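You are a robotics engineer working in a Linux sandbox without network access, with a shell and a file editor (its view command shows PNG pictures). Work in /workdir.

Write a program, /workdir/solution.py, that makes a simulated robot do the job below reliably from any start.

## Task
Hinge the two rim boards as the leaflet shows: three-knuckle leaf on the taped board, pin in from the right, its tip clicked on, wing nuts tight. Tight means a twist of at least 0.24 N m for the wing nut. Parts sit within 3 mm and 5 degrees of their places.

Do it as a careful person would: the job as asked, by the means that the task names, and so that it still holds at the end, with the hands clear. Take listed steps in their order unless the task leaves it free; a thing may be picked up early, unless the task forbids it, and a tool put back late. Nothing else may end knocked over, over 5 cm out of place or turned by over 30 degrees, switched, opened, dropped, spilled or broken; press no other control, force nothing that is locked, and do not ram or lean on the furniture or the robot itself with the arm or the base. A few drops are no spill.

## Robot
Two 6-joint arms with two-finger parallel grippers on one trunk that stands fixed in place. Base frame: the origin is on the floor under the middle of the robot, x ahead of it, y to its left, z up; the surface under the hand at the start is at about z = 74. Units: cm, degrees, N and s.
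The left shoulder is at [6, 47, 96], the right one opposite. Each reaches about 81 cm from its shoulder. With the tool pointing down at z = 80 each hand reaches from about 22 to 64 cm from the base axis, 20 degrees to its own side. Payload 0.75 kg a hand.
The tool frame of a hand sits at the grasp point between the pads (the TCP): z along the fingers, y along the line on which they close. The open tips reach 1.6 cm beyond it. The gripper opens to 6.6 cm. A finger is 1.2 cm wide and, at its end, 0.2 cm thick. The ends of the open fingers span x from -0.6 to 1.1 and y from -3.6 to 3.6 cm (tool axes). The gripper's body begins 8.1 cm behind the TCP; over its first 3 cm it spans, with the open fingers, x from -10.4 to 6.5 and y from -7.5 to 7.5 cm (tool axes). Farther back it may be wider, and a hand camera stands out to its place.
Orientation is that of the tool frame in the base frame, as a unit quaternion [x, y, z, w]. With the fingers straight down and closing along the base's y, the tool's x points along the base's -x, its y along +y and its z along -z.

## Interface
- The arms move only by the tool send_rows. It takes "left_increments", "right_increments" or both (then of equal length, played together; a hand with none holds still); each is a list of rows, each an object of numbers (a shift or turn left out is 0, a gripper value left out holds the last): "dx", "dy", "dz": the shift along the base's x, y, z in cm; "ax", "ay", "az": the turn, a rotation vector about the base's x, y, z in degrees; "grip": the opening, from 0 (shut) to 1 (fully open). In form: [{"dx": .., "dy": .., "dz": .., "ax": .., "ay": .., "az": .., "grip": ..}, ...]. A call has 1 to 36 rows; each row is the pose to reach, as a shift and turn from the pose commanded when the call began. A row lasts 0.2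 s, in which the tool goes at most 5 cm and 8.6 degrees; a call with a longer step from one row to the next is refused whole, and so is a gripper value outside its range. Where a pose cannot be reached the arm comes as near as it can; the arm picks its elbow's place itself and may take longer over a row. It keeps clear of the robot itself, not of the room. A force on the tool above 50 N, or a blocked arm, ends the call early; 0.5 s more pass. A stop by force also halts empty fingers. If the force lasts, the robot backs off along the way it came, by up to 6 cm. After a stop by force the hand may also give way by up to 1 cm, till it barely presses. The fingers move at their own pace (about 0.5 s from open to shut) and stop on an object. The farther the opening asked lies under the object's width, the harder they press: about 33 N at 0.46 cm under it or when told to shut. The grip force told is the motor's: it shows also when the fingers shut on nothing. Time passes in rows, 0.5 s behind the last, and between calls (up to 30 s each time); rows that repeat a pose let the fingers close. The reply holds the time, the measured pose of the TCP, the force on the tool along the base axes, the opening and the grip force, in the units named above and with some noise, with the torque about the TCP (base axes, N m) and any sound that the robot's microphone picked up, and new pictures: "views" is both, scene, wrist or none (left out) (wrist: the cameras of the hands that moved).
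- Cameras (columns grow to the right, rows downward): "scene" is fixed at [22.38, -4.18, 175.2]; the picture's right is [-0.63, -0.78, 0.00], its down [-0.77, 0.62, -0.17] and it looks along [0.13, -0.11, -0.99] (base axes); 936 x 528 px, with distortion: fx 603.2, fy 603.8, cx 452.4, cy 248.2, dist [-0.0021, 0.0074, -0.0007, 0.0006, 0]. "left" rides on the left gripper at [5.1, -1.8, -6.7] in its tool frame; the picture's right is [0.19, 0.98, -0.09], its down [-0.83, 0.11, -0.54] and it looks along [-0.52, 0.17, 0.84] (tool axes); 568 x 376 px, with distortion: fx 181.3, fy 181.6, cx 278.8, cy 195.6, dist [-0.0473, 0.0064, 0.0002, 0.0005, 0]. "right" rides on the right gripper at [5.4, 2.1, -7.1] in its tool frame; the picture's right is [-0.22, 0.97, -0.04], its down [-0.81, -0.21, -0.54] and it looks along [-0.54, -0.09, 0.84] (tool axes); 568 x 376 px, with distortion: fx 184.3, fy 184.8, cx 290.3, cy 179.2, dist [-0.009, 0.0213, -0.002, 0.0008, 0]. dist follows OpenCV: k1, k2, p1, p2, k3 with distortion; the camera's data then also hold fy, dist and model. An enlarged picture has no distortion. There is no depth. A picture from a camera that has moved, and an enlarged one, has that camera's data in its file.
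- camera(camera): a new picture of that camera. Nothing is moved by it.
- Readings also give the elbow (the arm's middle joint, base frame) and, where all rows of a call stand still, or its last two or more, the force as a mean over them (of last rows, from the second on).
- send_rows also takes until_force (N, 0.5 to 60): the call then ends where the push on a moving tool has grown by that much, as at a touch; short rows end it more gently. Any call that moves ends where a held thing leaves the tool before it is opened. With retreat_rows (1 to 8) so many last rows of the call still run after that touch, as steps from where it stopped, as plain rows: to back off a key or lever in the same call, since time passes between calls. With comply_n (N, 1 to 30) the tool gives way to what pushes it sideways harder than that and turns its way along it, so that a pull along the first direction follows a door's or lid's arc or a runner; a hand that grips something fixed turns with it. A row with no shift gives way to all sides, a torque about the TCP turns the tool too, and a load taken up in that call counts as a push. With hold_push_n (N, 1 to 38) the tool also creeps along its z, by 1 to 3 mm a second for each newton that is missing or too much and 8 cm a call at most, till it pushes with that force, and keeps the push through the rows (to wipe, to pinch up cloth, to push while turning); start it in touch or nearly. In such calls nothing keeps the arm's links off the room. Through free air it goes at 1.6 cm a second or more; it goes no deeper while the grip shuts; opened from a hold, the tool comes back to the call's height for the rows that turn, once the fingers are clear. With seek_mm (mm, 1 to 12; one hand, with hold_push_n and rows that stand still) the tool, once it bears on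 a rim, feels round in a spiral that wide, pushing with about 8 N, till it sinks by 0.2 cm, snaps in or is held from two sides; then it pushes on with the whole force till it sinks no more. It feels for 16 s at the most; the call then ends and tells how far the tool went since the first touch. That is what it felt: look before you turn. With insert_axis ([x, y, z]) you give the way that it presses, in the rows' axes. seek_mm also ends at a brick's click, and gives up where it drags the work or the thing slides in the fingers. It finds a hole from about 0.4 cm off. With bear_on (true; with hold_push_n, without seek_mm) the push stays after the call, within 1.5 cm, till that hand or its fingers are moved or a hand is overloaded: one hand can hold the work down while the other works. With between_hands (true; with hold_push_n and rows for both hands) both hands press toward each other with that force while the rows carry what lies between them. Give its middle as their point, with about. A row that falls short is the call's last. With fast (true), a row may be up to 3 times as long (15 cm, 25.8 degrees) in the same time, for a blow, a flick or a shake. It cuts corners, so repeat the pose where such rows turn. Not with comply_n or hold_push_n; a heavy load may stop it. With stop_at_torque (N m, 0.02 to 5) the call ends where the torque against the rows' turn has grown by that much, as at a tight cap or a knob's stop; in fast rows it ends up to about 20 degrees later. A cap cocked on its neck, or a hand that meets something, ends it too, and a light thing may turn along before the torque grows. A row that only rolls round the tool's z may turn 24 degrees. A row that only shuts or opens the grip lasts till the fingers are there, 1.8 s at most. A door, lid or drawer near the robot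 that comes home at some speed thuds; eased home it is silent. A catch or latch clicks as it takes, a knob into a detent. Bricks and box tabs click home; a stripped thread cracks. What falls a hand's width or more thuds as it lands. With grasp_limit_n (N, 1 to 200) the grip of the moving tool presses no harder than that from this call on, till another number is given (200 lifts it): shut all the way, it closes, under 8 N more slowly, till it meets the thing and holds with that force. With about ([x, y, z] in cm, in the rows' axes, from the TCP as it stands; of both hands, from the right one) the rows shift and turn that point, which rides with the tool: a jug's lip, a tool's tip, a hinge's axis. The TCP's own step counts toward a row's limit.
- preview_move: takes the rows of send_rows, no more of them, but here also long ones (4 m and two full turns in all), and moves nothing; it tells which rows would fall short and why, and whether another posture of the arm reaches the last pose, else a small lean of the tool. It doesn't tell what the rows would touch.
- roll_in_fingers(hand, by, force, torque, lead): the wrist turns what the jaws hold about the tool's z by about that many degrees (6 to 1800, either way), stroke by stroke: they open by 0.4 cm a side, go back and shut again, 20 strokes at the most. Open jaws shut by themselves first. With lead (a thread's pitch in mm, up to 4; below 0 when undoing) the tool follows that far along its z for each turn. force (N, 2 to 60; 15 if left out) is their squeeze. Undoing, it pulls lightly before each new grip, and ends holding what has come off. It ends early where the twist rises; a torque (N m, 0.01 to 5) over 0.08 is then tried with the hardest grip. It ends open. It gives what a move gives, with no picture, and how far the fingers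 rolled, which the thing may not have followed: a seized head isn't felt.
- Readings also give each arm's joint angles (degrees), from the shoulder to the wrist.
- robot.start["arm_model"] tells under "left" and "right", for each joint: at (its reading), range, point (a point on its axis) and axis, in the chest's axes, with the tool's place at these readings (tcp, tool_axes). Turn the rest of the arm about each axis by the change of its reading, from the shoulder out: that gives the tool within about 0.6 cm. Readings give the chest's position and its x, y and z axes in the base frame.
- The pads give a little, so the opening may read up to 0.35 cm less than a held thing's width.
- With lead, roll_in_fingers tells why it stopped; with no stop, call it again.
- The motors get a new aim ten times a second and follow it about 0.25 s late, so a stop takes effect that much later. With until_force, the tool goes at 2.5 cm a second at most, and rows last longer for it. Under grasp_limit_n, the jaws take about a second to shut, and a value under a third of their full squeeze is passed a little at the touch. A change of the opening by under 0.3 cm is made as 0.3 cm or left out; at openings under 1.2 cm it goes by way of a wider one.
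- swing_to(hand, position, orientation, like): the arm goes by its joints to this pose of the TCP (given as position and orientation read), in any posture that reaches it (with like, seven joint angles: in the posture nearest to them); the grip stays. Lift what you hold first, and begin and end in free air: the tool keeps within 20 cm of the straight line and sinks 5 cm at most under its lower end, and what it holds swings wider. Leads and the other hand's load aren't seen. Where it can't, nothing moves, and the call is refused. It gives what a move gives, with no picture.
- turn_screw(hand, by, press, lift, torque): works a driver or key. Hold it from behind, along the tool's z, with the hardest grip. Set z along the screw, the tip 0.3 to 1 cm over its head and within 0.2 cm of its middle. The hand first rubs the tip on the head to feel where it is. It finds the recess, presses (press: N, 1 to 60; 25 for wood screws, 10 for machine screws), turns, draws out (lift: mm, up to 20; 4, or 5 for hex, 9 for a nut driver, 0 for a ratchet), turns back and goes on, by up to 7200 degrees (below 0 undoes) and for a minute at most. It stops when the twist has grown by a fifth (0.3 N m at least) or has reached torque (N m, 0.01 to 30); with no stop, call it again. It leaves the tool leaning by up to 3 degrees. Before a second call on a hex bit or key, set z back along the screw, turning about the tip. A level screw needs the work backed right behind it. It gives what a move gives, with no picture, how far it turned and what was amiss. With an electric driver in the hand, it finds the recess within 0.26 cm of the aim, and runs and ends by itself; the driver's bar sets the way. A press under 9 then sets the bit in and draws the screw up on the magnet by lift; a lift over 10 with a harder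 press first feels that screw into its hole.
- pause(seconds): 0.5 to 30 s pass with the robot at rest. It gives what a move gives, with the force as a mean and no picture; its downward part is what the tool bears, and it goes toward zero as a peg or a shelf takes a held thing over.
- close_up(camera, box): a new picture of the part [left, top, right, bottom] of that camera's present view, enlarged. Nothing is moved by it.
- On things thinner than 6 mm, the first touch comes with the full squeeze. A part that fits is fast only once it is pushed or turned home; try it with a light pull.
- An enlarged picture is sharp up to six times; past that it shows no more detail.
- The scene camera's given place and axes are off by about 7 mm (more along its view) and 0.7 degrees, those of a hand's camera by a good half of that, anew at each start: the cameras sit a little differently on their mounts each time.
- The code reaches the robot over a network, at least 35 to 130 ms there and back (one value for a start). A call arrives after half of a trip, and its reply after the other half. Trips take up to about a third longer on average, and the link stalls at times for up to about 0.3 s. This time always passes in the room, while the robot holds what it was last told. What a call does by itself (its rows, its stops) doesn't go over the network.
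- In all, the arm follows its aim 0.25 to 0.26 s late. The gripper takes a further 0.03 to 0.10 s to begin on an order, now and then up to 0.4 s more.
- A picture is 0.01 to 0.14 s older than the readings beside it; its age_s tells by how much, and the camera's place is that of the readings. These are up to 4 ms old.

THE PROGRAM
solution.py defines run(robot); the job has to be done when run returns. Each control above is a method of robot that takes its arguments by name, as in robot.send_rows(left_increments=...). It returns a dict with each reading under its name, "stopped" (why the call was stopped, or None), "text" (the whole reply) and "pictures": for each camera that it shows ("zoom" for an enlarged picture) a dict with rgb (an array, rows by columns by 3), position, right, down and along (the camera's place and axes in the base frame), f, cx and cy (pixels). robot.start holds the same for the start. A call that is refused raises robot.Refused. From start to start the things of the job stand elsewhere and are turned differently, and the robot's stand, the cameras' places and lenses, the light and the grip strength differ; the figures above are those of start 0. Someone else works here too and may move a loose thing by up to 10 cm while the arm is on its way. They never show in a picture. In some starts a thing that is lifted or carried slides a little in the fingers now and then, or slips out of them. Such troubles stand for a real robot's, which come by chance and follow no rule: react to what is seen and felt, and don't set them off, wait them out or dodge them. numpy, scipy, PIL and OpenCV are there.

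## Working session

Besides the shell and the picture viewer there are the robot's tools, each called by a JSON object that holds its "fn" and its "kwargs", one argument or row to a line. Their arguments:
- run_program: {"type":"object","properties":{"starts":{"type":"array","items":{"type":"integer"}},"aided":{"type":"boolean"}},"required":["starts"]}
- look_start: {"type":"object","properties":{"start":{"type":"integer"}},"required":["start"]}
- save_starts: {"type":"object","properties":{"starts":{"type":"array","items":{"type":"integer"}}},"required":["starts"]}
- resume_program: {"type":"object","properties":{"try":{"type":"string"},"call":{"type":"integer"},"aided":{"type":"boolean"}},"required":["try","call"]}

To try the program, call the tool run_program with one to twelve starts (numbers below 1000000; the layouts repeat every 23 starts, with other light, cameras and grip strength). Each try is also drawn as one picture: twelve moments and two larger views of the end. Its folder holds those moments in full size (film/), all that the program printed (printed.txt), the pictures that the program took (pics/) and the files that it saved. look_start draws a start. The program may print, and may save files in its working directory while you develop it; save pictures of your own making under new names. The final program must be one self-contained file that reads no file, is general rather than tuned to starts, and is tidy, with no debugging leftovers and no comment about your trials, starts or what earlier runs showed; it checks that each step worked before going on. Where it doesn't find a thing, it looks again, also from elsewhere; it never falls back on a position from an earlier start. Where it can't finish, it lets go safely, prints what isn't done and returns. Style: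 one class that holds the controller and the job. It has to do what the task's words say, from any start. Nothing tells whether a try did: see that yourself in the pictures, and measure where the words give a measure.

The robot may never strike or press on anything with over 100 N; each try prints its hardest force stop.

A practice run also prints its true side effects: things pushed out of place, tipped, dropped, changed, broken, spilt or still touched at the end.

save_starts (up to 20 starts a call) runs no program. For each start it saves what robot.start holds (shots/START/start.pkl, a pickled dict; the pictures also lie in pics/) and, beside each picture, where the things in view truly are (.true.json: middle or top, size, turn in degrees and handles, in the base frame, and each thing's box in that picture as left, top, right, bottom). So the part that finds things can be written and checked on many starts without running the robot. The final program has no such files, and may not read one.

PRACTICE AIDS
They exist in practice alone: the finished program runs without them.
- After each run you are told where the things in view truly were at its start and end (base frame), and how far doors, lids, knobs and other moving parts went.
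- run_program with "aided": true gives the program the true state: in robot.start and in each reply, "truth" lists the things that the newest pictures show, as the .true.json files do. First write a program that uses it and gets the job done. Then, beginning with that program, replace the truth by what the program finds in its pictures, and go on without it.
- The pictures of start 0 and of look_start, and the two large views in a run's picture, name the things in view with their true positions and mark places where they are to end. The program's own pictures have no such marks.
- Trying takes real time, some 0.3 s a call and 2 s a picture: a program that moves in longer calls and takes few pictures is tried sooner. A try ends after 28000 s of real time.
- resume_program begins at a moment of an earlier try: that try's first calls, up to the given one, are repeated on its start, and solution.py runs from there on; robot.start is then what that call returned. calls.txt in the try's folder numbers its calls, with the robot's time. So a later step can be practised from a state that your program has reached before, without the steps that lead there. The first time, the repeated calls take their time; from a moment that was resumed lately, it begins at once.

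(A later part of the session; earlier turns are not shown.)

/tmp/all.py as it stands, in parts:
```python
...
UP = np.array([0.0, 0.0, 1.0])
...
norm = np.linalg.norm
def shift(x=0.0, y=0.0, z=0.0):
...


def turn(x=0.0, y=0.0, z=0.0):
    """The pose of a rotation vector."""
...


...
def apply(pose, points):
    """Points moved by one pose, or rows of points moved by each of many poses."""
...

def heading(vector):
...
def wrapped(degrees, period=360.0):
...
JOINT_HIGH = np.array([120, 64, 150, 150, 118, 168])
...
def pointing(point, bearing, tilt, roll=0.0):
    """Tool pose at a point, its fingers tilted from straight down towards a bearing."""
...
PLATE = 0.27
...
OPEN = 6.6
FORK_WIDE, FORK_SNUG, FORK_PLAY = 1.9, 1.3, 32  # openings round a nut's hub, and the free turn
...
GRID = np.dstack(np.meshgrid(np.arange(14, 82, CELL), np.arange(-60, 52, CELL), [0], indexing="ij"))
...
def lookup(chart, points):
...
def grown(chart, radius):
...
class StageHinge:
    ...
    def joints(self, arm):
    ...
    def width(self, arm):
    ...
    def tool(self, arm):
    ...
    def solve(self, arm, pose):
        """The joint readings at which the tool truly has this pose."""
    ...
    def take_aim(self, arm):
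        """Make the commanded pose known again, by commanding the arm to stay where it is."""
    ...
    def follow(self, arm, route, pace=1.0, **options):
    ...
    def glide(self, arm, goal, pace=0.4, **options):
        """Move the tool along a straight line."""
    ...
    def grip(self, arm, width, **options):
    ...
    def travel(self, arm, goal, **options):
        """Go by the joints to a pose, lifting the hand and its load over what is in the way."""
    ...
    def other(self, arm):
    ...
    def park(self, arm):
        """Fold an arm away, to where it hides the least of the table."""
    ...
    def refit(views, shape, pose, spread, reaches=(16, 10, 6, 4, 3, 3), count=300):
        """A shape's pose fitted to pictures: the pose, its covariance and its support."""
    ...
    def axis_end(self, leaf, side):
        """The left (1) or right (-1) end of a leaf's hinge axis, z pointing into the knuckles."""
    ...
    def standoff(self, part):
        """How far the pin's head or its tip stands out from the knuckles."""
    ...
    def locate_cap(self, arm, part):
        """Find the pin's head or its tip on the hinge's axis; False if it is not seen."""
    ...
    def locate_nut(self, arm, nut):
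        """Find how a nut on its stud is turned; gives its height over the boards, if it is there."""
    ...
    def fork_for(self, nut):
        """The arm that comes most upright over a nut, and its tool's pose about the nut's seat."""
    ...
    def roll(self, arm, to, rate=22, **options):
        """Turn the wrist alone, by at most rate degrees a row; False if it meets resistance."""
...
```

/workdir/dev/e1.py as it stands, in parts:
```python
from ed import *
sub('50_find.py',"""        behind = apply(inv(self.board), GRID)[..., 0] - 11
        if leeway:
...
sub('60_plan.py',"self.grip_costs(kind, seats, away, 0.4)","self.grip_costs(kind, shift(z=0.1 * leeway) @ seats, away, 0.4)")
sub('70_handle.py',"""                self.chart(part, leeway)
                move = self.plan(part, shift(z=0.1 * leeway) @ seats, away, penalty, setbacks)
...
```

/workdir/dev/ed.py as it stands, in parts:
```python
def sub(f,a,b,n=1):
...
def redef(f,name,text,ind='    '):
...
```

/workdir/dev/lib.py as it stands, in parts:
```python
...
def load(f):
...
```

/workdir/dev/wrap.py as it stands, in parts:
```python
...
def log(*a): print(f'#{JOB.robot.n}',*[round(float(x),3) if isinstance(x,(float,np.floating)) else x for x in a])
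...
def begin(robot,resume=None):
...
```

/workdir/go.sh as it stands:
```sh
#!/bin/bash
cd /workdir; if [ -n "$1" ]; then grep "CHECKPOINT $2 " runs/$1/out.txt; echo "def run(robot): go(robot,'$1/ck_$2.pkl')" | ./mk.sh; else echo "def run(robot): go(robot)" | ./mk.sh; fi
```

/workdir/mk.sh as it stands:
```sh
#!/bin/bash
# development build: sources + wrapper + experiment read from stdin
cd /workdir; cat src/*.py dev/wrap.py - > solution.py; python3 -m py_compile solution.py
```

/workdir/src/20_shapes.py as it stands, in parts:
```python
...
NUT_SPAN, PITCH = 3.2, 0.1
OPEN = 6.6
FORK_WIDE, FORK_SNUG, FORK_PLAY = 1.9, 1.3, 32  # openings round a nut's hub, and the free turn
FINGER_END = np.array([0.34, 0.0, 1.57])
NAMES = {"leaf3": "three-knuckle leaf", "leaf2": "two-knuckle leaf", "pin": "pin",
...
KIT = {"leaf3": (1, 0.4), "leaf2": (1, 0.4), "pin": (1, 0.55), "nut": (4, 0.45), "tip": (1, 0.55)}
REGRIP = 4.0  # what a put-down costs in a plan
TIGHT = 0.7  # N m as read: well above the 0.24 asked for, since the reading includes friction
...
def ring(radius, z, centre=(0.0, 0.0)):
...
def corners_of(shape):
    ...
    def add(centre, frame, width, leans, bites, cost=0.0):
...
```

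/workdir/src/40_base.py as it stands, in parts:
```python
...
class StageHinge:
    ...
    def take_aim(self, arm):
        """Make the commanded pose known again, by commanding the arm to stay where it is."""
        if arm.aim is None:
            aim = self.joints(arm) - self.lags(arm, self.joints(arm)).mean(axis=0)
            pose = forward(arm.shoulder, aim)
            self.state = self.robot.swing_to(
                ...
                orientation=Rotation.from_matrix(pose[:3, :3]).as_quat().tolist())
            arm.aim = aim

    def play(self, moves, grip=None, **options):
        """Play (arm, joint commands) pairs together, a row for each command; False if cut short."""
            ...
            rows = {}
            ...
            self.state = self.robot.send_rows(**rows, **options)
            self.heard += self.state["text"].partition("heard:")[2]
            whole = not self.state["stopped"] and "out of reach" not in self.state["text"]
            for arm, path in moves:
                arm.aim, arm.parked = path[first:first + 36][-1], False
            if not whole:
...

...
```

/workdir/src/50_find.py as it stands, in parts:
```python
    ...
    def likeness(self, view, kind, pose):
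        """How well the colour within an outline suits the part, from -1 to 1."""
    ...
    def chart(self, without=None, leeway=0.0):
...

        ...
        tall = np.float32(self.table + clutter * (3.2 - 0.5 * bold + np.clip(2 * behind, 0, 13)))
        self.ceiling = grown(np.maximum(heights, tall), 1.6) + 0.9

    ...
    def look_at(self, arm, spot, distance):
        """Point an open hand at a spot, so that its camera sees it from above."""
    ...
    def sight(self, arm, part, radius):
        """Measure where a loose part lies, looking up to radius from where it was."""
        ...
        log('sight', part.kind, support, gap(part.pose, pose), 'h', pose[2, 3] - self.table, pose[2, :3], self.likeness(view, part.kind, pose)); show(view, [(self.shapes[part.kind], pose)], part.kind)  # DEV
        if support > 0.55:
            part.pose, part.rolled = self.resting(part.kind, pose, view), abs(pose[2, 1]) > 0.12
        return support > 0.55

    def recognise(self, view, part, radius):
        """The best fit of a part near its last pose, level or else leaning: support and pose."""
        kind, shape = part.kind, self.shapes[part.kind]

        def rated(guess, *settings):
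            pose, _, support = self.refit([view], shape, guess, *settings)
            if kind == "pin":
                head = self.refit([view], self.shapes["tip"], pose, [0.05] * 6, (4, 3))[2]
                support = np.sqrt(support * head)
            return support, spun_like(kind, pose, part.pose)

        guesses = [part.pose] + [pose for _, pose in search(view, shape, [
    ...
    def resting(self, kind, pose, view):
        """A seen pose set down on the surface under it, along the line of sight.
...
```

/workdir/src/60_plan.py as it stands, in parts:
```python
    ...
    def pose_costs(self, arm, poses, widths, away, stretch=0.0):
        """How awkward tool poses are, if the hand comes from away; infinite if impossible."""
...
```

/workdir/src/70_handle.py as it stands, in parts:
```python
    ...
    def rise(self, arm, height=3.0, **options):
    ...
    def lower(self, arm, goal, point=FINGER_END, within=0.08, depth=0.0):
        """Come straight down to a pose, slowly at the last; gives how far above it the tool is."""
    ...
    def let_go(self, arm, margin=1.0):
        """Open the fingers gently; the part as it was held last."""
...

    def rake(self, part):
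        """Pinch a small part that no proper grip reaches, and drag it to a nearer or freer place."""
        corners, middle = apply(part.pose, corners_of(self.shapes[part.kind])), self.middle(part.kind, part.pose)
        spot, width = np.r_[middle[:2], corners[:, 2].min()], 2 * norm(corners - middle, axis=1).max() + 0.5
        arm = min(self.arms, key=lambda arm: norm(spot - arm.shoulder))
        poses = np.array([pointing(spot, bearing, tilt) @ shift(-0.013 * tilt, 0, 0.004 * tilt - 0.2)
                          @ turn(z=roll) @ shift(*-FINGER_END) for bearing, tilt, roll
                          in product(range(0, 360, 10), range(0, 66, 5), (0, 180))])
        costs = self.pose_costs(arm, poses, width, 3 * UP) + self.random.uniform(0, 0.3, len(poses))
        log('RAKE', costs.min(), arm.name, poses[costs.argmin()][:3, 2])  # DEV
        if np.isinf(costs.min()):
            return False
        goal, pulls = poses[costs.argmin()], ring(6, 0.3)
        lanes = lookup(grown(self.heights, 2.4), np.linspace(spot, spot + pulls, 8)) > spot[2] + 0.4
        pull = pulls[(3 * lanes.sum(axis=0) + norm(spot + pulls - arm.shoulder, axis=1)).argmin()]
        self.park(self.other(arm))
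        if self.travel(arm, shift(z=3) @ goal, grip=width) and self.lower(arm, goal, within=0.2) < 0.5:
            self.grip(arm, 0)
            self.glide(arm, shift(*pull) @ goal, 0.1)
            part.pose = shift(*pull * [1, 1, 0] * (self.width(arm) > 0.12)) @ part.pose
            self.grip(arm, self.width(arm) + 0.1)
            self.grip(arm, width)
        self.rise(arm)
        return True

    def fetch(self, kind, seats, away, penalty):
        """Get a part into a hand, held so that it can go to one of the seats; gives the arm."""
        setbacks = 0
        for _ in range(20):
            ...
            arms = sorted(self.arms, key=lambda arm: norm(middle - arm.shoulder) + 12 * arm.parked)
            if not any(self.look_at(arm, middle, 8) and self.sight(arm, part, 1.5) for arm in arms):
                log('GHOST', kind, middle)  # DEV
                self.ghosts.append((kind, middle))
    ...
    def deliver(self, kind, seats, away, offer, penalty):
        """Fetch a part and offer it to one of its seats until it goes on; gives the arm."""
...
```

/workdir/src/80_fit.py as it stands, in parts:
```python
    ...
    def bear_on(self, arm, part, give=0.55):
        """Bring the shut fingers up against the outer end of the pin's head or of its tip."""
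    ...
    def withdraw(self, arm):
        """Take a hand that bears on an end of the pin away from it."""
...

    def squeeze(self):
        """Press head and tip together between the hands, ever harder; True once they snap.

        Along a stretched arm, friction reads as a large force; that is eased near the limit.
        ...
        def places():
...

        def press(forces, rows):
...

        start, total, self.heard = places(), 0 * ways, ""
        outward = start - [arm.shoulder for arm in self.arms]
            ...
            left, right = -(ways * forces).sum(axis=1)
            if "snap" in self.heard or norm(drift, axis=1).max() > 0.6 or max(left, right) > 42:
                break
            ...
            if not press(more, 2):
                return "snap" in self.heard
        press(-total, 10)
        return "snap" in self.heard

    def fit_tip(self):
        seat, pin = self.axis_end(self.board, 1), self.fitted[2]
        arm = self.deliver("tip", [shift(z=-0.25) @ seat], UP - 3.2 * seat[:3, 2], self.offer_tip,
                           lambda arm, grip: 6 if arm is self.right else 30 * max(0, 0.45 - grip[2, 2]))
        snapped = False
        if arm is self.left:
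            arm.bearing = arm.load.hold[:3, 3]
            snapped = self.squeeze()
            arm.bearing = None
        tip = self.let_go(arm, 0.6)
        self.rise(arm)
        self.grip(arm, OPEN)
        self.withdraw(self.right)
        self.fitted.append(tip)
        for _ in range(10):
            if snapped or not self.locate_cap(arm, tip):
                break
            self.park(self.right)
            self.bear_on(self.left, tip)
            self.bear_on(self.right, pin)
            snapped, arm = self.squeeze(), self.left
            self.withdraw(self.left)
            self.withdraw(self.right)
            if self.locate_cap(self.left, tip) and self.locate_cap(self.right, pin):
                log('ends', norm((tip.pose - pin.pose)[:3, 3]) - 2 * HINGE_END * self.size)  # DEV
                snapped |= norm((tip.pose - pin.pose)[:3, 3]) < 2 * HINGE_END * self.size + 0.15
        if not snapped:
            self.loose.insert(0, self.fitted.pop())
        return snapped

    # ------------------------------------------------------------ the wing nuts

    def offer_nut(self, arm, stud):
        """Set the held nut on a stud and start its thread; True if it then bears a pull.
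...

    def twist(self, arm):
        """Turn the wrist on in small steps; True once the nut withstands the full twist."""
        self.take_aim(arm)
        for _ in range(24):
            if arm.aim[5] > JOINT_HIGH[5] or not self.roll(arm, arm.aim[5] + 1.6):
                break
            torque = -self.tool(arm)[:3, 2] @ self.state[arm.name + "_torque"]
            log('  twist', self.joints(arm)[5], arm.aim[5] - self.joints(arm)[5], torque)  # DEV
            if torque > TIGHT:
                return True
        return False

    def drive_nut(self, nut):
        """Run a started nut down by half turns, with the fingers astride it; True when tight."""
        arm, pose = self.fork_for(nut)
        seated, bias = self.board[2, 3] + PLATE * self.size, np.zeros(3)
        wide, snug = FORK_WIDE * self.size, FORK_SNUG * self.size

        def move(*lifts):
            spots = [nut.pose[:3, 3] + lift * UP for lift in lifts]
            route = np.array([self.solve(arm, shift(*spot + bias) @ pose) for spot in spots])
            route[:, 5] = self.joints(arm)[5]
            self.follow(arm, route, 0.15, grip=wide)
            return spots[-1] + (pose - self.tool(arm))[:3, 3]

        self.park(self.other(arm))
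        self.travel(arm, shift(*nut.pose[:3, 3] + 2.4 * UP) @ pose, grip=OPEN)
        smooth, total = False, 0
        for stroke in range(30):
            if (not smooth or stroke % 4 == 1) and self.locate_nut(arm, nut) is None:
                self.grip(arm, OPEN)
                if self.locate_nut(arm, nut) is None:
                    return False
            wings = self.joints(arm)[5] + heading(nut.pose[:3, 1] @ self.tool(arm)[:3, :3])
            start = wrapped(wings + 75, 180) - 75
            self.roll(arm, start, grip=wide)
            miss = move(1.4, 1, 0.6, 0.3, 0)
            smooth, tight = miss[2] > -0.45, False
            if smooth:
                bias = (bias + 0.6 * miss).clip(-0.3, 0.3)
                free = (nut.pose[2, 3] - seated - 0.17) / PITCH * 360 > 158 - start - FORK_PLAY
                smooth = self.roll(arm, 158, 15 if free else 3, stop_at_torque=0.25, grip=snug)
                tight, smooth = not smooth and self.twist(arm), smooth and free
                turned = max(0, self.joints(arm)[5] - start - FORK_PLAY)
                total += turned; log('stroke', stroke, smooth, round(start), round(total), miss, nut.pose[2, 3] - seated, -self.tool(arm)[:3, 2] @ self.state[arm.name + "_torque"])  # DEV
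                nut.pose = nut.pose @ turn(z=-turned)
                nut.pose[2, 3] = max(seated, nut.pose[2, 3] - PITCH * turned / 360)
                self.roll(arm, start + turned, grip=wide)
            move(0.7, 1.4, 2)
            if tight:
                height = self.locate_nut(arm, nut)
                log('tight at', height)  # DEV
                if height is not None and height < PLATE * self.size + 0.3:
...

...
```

```bash
cd /workdir && sed -n '/^def begin/,$p' dev/wrap.py && ./mk.sh <<'E'
def run(robot):
    self = begin(robot, '045_start135/ck_s7.pkl')
    for nut in self.fitted[4:7][::-1]:
        arm, pose = self.fork_for(nut)
        seated, bias = self.board[2, 3] + PLATE * self.size, np.zeros(3)
        wide, snug = FORK_WIDE * self.size, FORK_SNUG * self.size
        def move(*lifts):
            spots = [nut.pose[:3, 3] + lift * UP for lift in lifts]
            route = np.array([self.solve(arm, shift(*spot + bias) @ pose) for spot in spots])
            route[:, 5] = self.joints(arm)[5]
            self.follow(arm, route, 0.15, grip=wide)
            return spots[-1] + (pose - self.tool(arm))[:3, 3]
        self.park(self.other(arm))
        self.travel(arm, shift(*nut.pose[:3, 3] + 2.4 * UP) @ pose, grip=OPEN)
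        self.locate_nut(arm, nut)
        for rep in range(2):
          for deep, shut in ((0, 0), (0.3, 0), (0.3, 1)):
            wings = self.joints(arm)[5] + heading(nut.pose[:3, 1] @ self.tool(arm)[:3, :3])
            start = wrapped(wings + 75, 180) - 75
            self.roll(arm, start, grip=wide)
            miss = move(1.4, 1, 0.6, 0.3, 0, -deep)
            bias = (bias + 0.6 * miss).clip(-0.3, 0.3)
            self.roll(arm, start + 70, 3, stop_at_torque=0.25, grip=snug)
            if shut: self.grip(arm, 0)
            self.take_aim(arm)
            tr = []
            for _ in range(20):
                if not self.roll(arm, arm.aim[5] + 1.6): break
                torque = -self.tool(arm)[:3, 2] @ self.state[arm.name + "_torque"]
                tr.append((self.joints(arm)[5] - start, torque, self.width(arm), *((self.tool(arm) - pose)[:3, 3] - nut.pose[:3, 3])))
                if torque > 0.7: break
            tr = np.array(tr)
            log('EXP', deep, shut, miss.round(2), len(tr), 'max', tr[:, 1].max())
            for r in tr[::4].tolist() + [tr[-1]]: log('EXQ   %d T%.2f w%.2f d %.2f %.2f %.2f' % tuple(r))
            self.roll(arm, start, grip=wide)
            move(0.7, 1.4, 2)
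E
```

```text
def begin(robot,resume=None):
    global JOB,T0
    T0=time.time(); sys.stdout=open('out.txt','w',buffering=1)
    if resume:
        n,d=pickle.load(open('/workdir/runs/'+resume,'rb')); JOB=StageHinge.__new__(StageHinge); vars(JOB).update(d); JOB.robot=Rec(robot,n); JOB.resize(JOB.size)
    else: JOB=StageHinge(Rec(robot))
    return JOB
def upgrade(j):
    j.table=j.board[2,3]-3.7*j.size; j.loose,j.fitted,j.ghosts=[],[],[]; j.bare=np.zeros(GRID.shape[:2],bool); j.heights=j.ceiling=np.full(GRID.shape[:2],85.0,np.float32)
def tr(name,near):
    c=[t for t in JOB.robot.truth if name in t['name']] if isinstance(JOB.robot.truth,list) else JOB.robot.truth
    t=min(c,key=lambda t:norm(np.array(t['centre'])-near)) if c else None
    return t and (t['centre'],t['yaw'],t['tilt'],t['foot_top_z'])
def st(a,tag=''):
    j=JOB; T=inv(j.board)@j.tool(a); log(tag,'tool',T[:3,3],'load',apply(T,a.load.hold[:3,3]) if a.load else '','F',np.array(j.state[a.name+'_force']),np.array(j.state[a.name+'_torque']),'w',j.width(a))
_play=StageHinge.play
def play(self,moves,grip=None,**o):
    r=_play(self,moves,grip,**o)
    with open('lags.txt','a') as f:
        for a,_ in moves:
            if a.aim is not None: print(self.robot.n,a.side,*a.aim,*self.joints(a),*self.state[a.name+'_force'],*self.state[a.name+'_torque'],file=f)
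    return r
StageHinge.play=play
def go(robot,ck=None):
    j=begin(robot,ck)
    if ck and 'ck_cal' in ck: upgrade(j)
    j.heard=''; j.random=getattr(j,'random',np.random.default_rng(0)); j.done=len(j.fitted)
    for a in j.arms: a.bearing=None
    try:
        if ck and 'ck_cal' in ck: j.align_scene(); j.survey(); checkpoint('s0')
        j.run()
    except Exception: traceback.print_exc(file=sys.stdout)
    log('END',j.done,'t',j.state['t'],'real',round(time.time()-T0))
```

{"fn": "resume_program", "kwargs": {
  "try": "045_start135",
  "call": 2076
}}

```text
start 135: the program ran to its end; ended at 4197 s after 431 calls; force stops 2, the hardest at 50 N; side effects: the hand isn't clear of hg nut; picture: runs/048_start135/film.png
truly, at the start (base frame, cm): three-knuckle stage hinge leaf middle [53.4, 14.7, 76.2], turned -100.0 degrees; two-knuckle stage hinge leaf middle [64.9, 13.7, 76.2], turned 86.0 degrees; ball-head pin middle [38.1, -18.6, 75.2], turned 14.0 degrees; pin tip middle [42.3, 6.4, 74.6], turned 109.0 degrees; wing nut middle [48.7, -20.4, 74.4], turned 46.0 degrees; wing nut middle [40.4, -29.4, 74.4], turned -60.0 degrees; wing nut middle [53.2, -14.3, 74.4], turned 126.0 degrees; wing nut middle [51.5, -27.6, 74.4], turned 55.0 degrees; pin rest middle [38.1, -18.9, 74.7], turned -76.0 degrees
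truly, at the end (base frame, cm): three-knuckle stage hinge leaf middle [56.8, -5.5, 78.0], turned -95.0 degrees; two-knuckle stage hinge leaf middle [52.8, -5.1, 78.0], turned -95.0 degrees; ball-head pin middle [54.7, -5.8, 78.1], turned 175.0 degrees; pin tip middle [55.2, -0.4, 78.1], turned 171.0 degrees; wing nut middle [58.2, -2.9, 78.4], turned -20.0 degrees; wing nut middle [40.4, -29.4, 74.4], turned -60.0 degrees; wing nut middle [57.7, -8.3, 78.4], turned -56.0 degrees; wing nut middle [51.9, -2.3, 78.4], turned -35.0 degrees; leaf rest middle [58.4, 14.1, 74.7], turned -95.0 degrees; leaflet middle [82.5, -7.5, 86.7], turned -92.0 degrees; pin rest middle [38.1, -18.9, 74.7], turned -76.0 degrees; cross screwdriver middle [55.2, 25.1, 75.3], turned -20.0 degrees; wedge middle [49.0, 45.3, 74.7], turned 9.0 degrees; eye hook middle [51.5, 57.9, 76.0], turned -121.0 degrees; cross-head screw middle [54.2, 33.0, 75.8], turned -77.0 degrees; cross-head screw middle [57.7, 33.8, 75.8], turned -77.0 degrees
```

```bash
cd /workdir && grep -E "EXP|fork" runs/048_start135/out.txt | cut -c1-80; grep -E "EX[PQ]" runs/048_start135/out.txt | head -24 | cut -d' ' -f2-
```

```text
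#2076 fork right 18
#2104 EXP 0 0 [0.09 0.09 0.2 ] 20 max 0.243
#2130 EXP 0.3 0 [0.07 0.02 0.07] 20 max 0.453
#2153 EXP 0.3 1 [-0.07  0.01  0.07] 14 max 0.715
#2181 EXP 0 0 [0.12 0.2  0.38] 20 max 0.477
#2207 EXP 0.3 0 [ 0.07 -0.08  0.08] 20 max 0.439
#2221 EXP 0.3 1 [ 0.15 -0.06 -0.  ] 7 max 0.78
#2223 fork right 20
#2249 EXP 0 0 [0.18 0.06 0.14] 20 max 0.145
#2275 EXP 0.3 0 [0.09 0.11 0.13] 20 max 0.495
#2297 EXP 0.3 1 [-0.05 -0.15 -0.01] 15 max 0.802
#2310 EXP 0 0 [-0.07 -0.03  0.09] 7 max 0.708
#2326 EXP 0.3 0 [0.14 0.21 0.17] 10 max 0.759
#2337 EXP 0.3 1 [-0.12 -0.04 -0.18] 4 max 0.74
#2339 fork right 32
#2368 EXP 0 0 [0.11 0.13 0.21] 20 max 0.138
#2396 EXP 0.3 0 [ 0.07 -0.04 -0.03] 20 max 0.367
#2423 EXP 0.3 1 [0.01 0.05 0.07] 20 max 0.486
#2450 EXP 0 0 [0.27 0.08 0.35] 20 max 0.143
#2475 EXP 0.3 0 [-0.3  -0.13 -0.66] 20 max 0.19
#2505 EXP 0.3 1 [-0.06  0.03  0.09] 20 max 0.538
EXP 0 0 [0.09 0.09 0.2 ] 20 max 0.243
EXQ   43 T0.24 w1.39 d -0.52 0.47 -0.02
EXQ   50 T0.15 w1.25 d -0.73 0.55 -0.01
EXQ   56 T0.03 w1.18 d -0.79 0.55 0.04
EXQ   63 T0.03 w1.16 d -0.80 0.58 0.07
EXQ   69 T-0.01 w1.18 d -0.78 0.71 0.08
EXQ   74 T0.01 w1.18 d -0.74 0.73 0.10
EXP 0.3 0 [0.07 0.02 0.07] 20 max 0.453
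EXQ   35 T0.10 w1.29 d -0.33 0.44 -0.35
EXQ   41 T0.25 w1.41 d -0.36 0.49 -0.34
EXQ   46 T0.37 w1.54 d -0.42 0.52 -0.27
EXQ   53 T0.36 w1.63 d -0.46 0.63 -0.22
EXQ   59 T0.45 w1.69 d -0.45 0.72 -0.15
EXQ   65 T0.35 w1.75 d -0.45 0.82 -0.06
EXP 0.3 1 [-0.07  0.01  0.07] 14 max 0.715
EXQ   18 T0.34 w1.16 d -0.09 0.08 -0.33
EXQ   24 T0.23 w1.10 d -0.20 0.22 -0.25
EXQ   30 T0.32 w1.08 d -0.27 0.33 -0.15
EXQ   36 T0.65 w1.16 d -0.27 0.36 -0.15
EXQ   37 T0.71 w1.16 d -0.27 0.37 -0.14
EXP 0 0 [0.12 0.2  0.38] 20 max 0.477
EXQ   45 T0.30 w1.46 d -0.40 0.49 -0.14
EXQ   51 T0.37 w1.61 d -0.44 0.55 -0.09
EXQ   58 T0.32 w1.69 d -0.43 0.67 -0.09
```

```bash
cd /workdir && grep -ho "heard:.*" runs/04*/out.txt runs/03*/out.txt | cut -c1-90 | sed 's/[0-9.]\+/N/g' | sort | uniq -c; cat src/55_locate.py | sed -n 1,60p; cat s.sh
```

```text
      2 heard: pop']
     14 heard: snap']
      1 heard: thud', 'stopped in row N (right hand): the held thing left the tool; the commanded

    # ------------------------------------------------------------ looking at the hinge

    def locate(self, arm, part, spots, spread, guesses=None):
        """Refit the boards or a part on them to pictures round (spot, radius) pairs."""
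        shape = self.shapes[part.kind]
        others = [(other.kind, other.pose) for other in self.fitted if other.pose is not part.pose]
        others += [(hand.load.kind, self.load_pose(hand)) for hand in self.arms if hand.load]
        extent = norm(np.ptp(corners_of(shape), axis=0))
        shots = [(self.photo(arm, spot, radius), int(150 * max(extent / radius, 1.5)))
                 for spot, radius in spots]
        for view, _ in shots:
            view.blockers += [(self.shapes[kind], inv(view.pose) @ pose, 0.04) for kind, pose in others]
        fits = []
        for guess in guesses or [part.pose]:
            items = [(view, shape, lambda x, back=inv(view.pose): back @ nudged(guess, x), count)
                     for view, count in shots]
            change, _, support = fit_edges(items, spread, (16, 10, 6, 4, 4, 4))
            fits.append((nudged(guess, change), support.max()))
        pose, support = max(fits, key=lambda fit: fit[1]); log('locate', part.kind, gap(part.pose, pose), support); [show(i[0], [(shape, pose)], 'loc') for i in items]  # DEV
        return max(fits, key=lambda fit: fit[1])

    def locate_board(self, arm, *spots, spread=(0.15, 0.15, 0.1, 0.3, 0.3, 0.5)):
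        board = SimpleNamespace(kind="board", pose=self.board)
        return self.locate(arm, board, [(self.board[:3, 3], 13), *spots], spread)[0]

    def axis_end(self, leaf, side):
        """The left (1) or right (-1) end of a leaf's hinge axis, z pointing into the knuckles."""
        return leaf @ shift(0, side * HINGE_END * self.size, AXIS_HEIGHT * self.size) @ turn(x=90 * side)

    def sight_hinge(self, arm, side):
        leaf = self.fitted[0]
        spots = [(self.middle("leaf3", leaf.pose), 6), (self.axis_end(leaf.pose, side)[:3, 3], 2.5)]
        end = self.axis_end(self.locate(arm, leaf, spots, (0.15, 0.15, 0.1, 0.3, 0.3, 1))[0], side)
        end[:3, :3] = self.axis_end(self.board, side)[:3, :3]
        return end

    def cap_seat(self, part):
        return self.axis_end(self.fitted[0].pose, 1 if part.kind == "tip" else -1)

    def standoff(self, part):
        """How far the pin's head or its tip stands out from the knuckles."""
        return -(inv(self.cap_seat(part)) @ part.pose)[2, 3]

    def locate_cap(self, arm, part):
        """Find the pin's head or its tip on the hinge's axis; False if it is not seen."""
        end, last = self.cap_seat(part), self.standoff(part)
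        guesses = [end @ shift(z=-out) for out in np.arange(max(0, last - 1.6), abs(last) + 2.1, 0.2)]
        pose, support = self.locate(
            arm, SimpleNamespace(kind="tip", pose=part.pose), [(apply(end, (0, 0, -1.3 - last)), 3)],
            (0.15, 0.2, 0.08, 2, 2, 3), guesses)
        if support > 0.5:
            part.pose = pose
        return support > 0.5

    def watch_pin(self, arm, end):
        """Bring the other hand's camera beside the held pin, whose own hand sees little of its point.

        Gives the correction that makes this camera agree about the end of the hinge, or None.
        """
#!/bin/bash
# anomalies of the last N runs
cd /workdir; for d in $(ls -d runs/* | tail -${1:-1}); do echo "== $d"; grep -E "GHOST|LOST|FAILED|UNLOAD|Stopped|Error|REFUSED|plan .* inf|END|force|blocked|out of reach|could not|SURVEY|ends|heard|NOTE p|RAKE" $d/out.txt | sed -E 's/; the commanded pose is now the measured one//; s/SURVEY .*/SURVEY/; s/stopped in row [0-9]+ //; s/: the force on the tool passed its limit at//; s/ \(the readings.*//; s/plan (\w+) inf.*/inf \1/' | tr -s ' ' | cut -c1-110 | tr '\n' '|' | cut -c1-${2:-700}; echo; done
```

```bash
cd /workdir && cat dev/ed.py && grep -n "TIGHT\|1.15, np.r_" src/*.py && grep -n "^GRID\|^CELL" -A1 src/*.py && grep -h "robot's body" runs/045_start120/out.txt | cut -c1-260 | head -3
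```

```text
def sub(f,a,b,n=1):
    f='/workdir/src/'+f; s=open(f).read(); assert a in s,(f,a); open(f,'w').write(s.replace(a,b,n))
def redef(f,name,text,ind='    '):
    import re
    f='/workdir/src/'+f; s=open(f).read(); m=re.search(r'^(%s@staticmethod\n)?%sdef %s\(.*?(?=^\n+(%s|)(def |@static|# ---)|\Z)'%(ind,ind,name,ind),s,re.S|re.M); assert m,name
    open(f,'w').write(s[:m.start()]+text.lstrip('\n')+s[m.end():])
src/20_shapes.py:22:TIGHT = 0.7  # N m as read: well above the 0.24 asked for, since the reading includes friction
src/20_shapes.py:154:        add((0, 0, 0.55), turn(x=90), 1.15, np.r_[-120:-59:15, 60:121:15], [(0, 0.25)], 1.5)
src/80_fit.py:273:            if torque > TIGHT:
src/30_vision.py:205:CELL = 0.2
src/30_vision.py:206:GRID = np.dstack(np.meshgrid(np.arange(14, 82, CELL), np.arange(-60, 52, CELL), [0], indexing="ij"))
src/30_vision.py-207-
  #463 ["left hand out of reach, approached as far as the arm can: row 4 (row 4: the arm would meet the robot's body; short by 0.2 cm and 8.0 degrees)"]
  #468 ["left hand out of reach, approached as far as the arm can: row 2 (row 2: the arm would meet the robot's body; short by 0.2 cm and 6.0 degrees)"]
  #472 ["left hand out of reach, approached as far as the arm can: row 9 (row 9: the arm would meet the robot's body; short by 0.4 cm and 3.0 degrees)"]
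```

```bash
cd /workdir && python3 - <<'E'
import sys; sys.path.insert(0,'dev')
from ed import *
# 1
sub('20_shapes.py',"        add((0, 0, 0.55), turn(x=90), 1.15, np.r_[-120:-59:15, 60:121:15], [(0, 0.25)], 1.5)\n","")
redef('70_handle.py','rake','''
    def rake(self, part):
        """Catch a small part that no proper grip reaches, and drag it to a nearer or freer place."""
        corners = apply(part.pose, corners_of(self.shapes[part.kind]))
        middle = self.middle(part.kind, part.pose)
        spot = np.r_[middle[:2], corners[:, 2].min()]
        width = 2 * norm(corners - middle, axis=1).max() + 0.5
        arm = min(self.arms, key=lambda arm: norm(spot - arm.shoulder))
        poses = np.array([pointing(spot, bearing, tilt) @ shift(-0.013 * tilt, 0, 0.004 * tilt - 0.2)
                          @ turn(z=roll) @ shift(*-FINGER_END) for bearing, tilt, roll
                          in product(range(0, 360, 10), range(0, 66, 5), (0, 180))])
        costs = self.pose_costs(arm, poses, width, 3 * UP) + self.random.uniform(0, 0.3, len(poses))
        log('RAKE', costs.min(), arm.name, poses[costs.argmin()][:3, 2])  # DEV
        if np.isinf(costs.min()):
            return False
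        goal, pulls = poses[costs.argmin()], ring(6, 0)
        lanes = lookup(grown(self.heights, 2.4), np.linspace(spot, spot + pulls, 8)) > spot[2] + 0.4
        pull = pulls[(3 * lanes.sum(axis=0) + norm(spot + pulls - arm.shoulder, axis=1)).argmin()]
        self.park(self.other(arm))
        if self.travel(arm, shift(z=3) @ goal, grip=width) and self.lower(arm, goal, within=0.2) < 0.5:
            self.grip(arm, (1.5 if part.kind == "nut" else 1.2) * self.size)
            self.glide(arm, shift(*pull + 0.15 * UP) @ goal, 0.1)
            part.pose = shift(*pull) @ part.pose
            self.grip(arm, self.width(arm) + 0.1)
            self.grip(arm, width)
        self.rise(arm)
        return True
''')
# 2
sub('80_fit.py','''    def squeeze(self):
        """Press head and tip together between the hands, ever harder; True once they snap.
''','''    def snapped(self):
        """Whether the tip has been heard to snap on, and not to pop off since."""
        return self.heard.rfind("snap") > self.heard.rfind("pop")

    def squeeze(self):
        """Press head and tip together between the hands, ever harder, until they snap.
''')
sub('80_fit.py','start, total, self.heard = places(), 0 * ways, ""','start, total = places(), 0 * ways')
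sub('80_fit.py','if "snap" in self.heard or norm','if self.snapped() or norm')
sub('80_fit.py','''                return "snap" in self.heard
        press(-total, 10)
        return "snap" in self.heard
''','''                return
        press(-total, 10)
''')
redef('80_fit.py','fit_tip','''
    def fit_tip(self):
        seat, pin = self.axis_end(self.board, 1), self.fitted[2]
        arm = self.deliver("tip", [shift(z=-0.25) @ seat], UP - 3.2 * seat[:3, 2], self.offer_tip,
                           lambda arm, grip: 6 if arm is self.right else 30 * max(0, 0.45 - grip[2, 2]))
        if arm is self.left:
            arm.bearing = arm.load.hold[:3, 3]
            self.squeeze()
            arm.bearing = None
        tip = self.let_go(arm, 0.6)
        self.rise(arm)
        self.grip(arm, OPEN)
        self.withdraw(self.right)
        self.fitted.append(tip)
        home = self.snapped()
        for _ in range(10):
            if home or not self.locate_cap(arm, tip):
                break
            arm = self.left
            self.park(self.right)
            self.bear_on(self.left, tip)
            self.bear_on(self.right, pin)
            self.squeeze()
            self.withdraw(self.left)
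            self.withdraw(self.right)
            home = self.snapped()
            if not home and self.locate_cap(self.left, tip) and self.locate_cap(self.right, pin):
                log('ends', self.standoff(tip) + self.standoff(pin))  # DEV
                home = self.standoff(tip) + self.standoff(pin) < 0.25
        if not home:
            self.loose.insert(0, self.fitted.pop())
        return home
''')
# 3
sub('50_find.py','''        self.ceiling = grown(''','''        tall[GRID[..., 0] < TRUNK_FRONT] = TRUNK_TOP
        self.ceiling = grown(''')
sub('20_shapes.py','OPEN = 6.6\n','OPEN = 6.6\nTRUNK_FRONT, TRUNK_TOP = 19.5, 83.5  # the low part of the robot that lies between its arms\n')
# 4
sub('70_handle.py','''            if not any(self.look_at(arm, middle, 8) and self.sight(arm, part, 1.5) for arm in arms):
''','''            if not any(self.look_at(arm, middle, distance) and self.sight(arm, part, radius)
                       for arm, (distance, radius) in product(arms, ((8, 1.5), (14, 7)))):
''')
sub('50_find.py','''        if support > 0.55:
            part.pose, part.rolled = self.resting(part.kind, pose, view), abs(pose[2, 1]) > 0.12
        return support > 0.55
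''','''        seen = support + 0.12 * max(0, self.likeness(view, part.kind, pose)) > 0.68
        if seen:
            part.pose, part.rolled = self.resting(part.kind, pose, view), abs(pose[2, 1]) > 0.12
        return seen
''')
sub('50_find.py','''        kind, shape = part.kind, self.shapes[part.kind]

        def rated(guess, *settings):
            pose, _, support = self.refit([view], shape, guess, *settings)
''','''        kind, shape = part.kind, self.shapes[part.kind]
        twins = [self.middle(kind, other.pose) for other in self.loose + self.fitted
                 if other.kind == kind and other is not part]

        def rated(guess, *settings):
            pose, _, support = self.refit([view], shape, guess, *settings)
            if any(norm((self.middle(kind, pose) - twin)[:2]) < 1.3 for twin in twins):
                support = 0
''')
# 5
sub('20_shapes.py','TIGHT = 0.7  # N m as read: well above the 0.24 asked for, since the reading includes friction','TIGHT = 0.6  # N m as read: well above the 0.24 asked for, since the reading includes friction')
redef('80_fit.py','twist','''
    def twist(self, arm):
        """Pinch the nut's hub and turn the wrist on in small steps; gives the twist that it withstood."""
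        self.grip(arm, 0)
        torques, most = [0.0], 0.0
        for _ in range(24):
            if most > TIGHT or arm.aim is None or arm.aim[5] > JOINT_HIGH[5]:
                break
            self.roll(arm, arm.aim[5] + 1.6 * (torques[-1] < TIGHT))
            torques.append(-self.tool(arm)[:3, 2] @ self.state[arm.name + "_torque"])
            log('  twist', self.joints(arm)[5], self.width(arm), torques[-1])  # DEV
            most = max(most, np.mean(torques[-2:]))
        self.grip(arm, FORK_WIDE * self.size)
        return most
''')
redef('80_fit.py','drive_nut','''
    def drive_nut(self, nut):
        """Run a started nut down by half turns, with the fingers astride it; True when tight."""
        arm, pose = self.fork_for(nut)
        seated, bias = self.board[2, 3] + PLATE * self.size, np.zeros(3)
        wide, snug = FORK_WIDE * self.size, FORK_SNUG * self.size

        def move(*lifts):
            spots = [nut.pose[:3, 3] + lift * UP for lift in lifts]
            route = np.array([self.solve(arm, shift(*spot + bias) @ pose) for spot in spots])
            route[:, 5] = self.joints(arm)[5]
            self.follow(arm, route, 0.15, grip=wide)
            return spots[-1] + (pose - self.tool(arm))[:3, 3]

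        self.park(self.other(arm))
        self.travel(arm, shift(*nut.pose[:3, 3] + 2.4 * UP) @ pose, grip=OPEN)
        smooth, firm = False, 0
        for stroke in range(40):
            if (not smooth or stroke % 4 == 1) and self.locate_nut(arm, nut) is None:
                self.grip(arm, OPEN)
                if self.locate_nut(arm, nut) is None:
                    return False
            wings = self.joints(arm)[5] + heading(nut.pose[:3, 1] @ self.tool(arm)[:3, :3])
            start = wrapped(wings + 75, 180) - 75
            free = (nut.pose[2, 3] - seated - 0.17) / PITCH * 360 > 158 - start - FORK_PLAY
            self.roll(arm, start, grip=wide)
            miss = move(1.4, 1, 0.6, 0.3, 0 if free else -0.25)
            smooth, torque = miss[2] > -0.45, 0
            if smooth:
                bias = (bias + 0.6 * miss).clip(-0.3, 0.3)
                smooth = self.roll(arm, 158, 15 if free else 3, stop_at_torque=0.25, grip=snug)
                torque, smooth = 0 if smooth else self.twist(arm), smooth and free
                turned = max(0, self.joints(arm)[5] - start - FORK_PLAY)
                log('stroke', stroke, smooth, round(start), round(turned), miss, nut.pose[2, 3] - seated, torque)  # DEV
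                nut.pose = nut.pose @ turn(z=-turned)
                nut.pose[2, 3] = max(seated, nut.pose[2, 3] - PITCH * turned / 360)
                self.roll(arm, start + turned, grip=wide)
            move(0.7, 1.4, 2)
            firm += torque > FIRM
            if torque > TIGHT or torque > FIRM and firm > 2:
                height = self.locate_nut(arm, nut)
                log('tight at', height, torque)  # DEV
                if height is not None and height < PLATE * self.size + 0.3:
                    return True
        raise RuntimeError("a wing nut does not run down its stud")
''')
sub('20_shapes.py','TIGHT = 0.6  # N m as read: well above the 0.24 asked for, since the reading includes friction','''# Twists in N m, well above the 0.24 asked for, since the readings include friction. A nut counts
# as tight once it has withstood the first, or three times the second where the fingers slip off.
TIGHT, FIRM = 0.6, 0.45''')
E
./go.sh && echo ok
```

```text
ok
```

```bash
cd /workdir && python3 - <<'E'
import sys; sys.path.insert(0,'dev')
from ed import *
sub('80_fit.py','self.standoff(tip) + self.standoff(pin) < 0.25','self.standoff(tip) + self.standoff(pin) < 0.32')
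sub('50_find.py','''                 if other.kind == kind and other is not part]''','''                 if other.kind in (kind, ALIKE.get(kind)) and other is not part]''')
sub('20_shapes.py','REGRIP = 4.0','''ALIKE = {"leaf3": "leaf2", "leaf2": "leaf3", "tip": "pin"}  # what else may be taken for a part
REGRIP = 4.0''')
sub('40_base.py','''            arm.aim = aim

    def play''','''            self.heard += self.state["text"].partition("heard:")[2]
            arm.aim = aim

    def play''')
E
./go.sh && echo ok; python3 -c "print([(n,n%23) for n in (144,145,156,139,140,147,148,151)])"
```

```text
ok
[(144, 6), (145, 7), (156, 18), (139, 1), (140, 2), (147, 9), (148, 10), (151, 13)]
```

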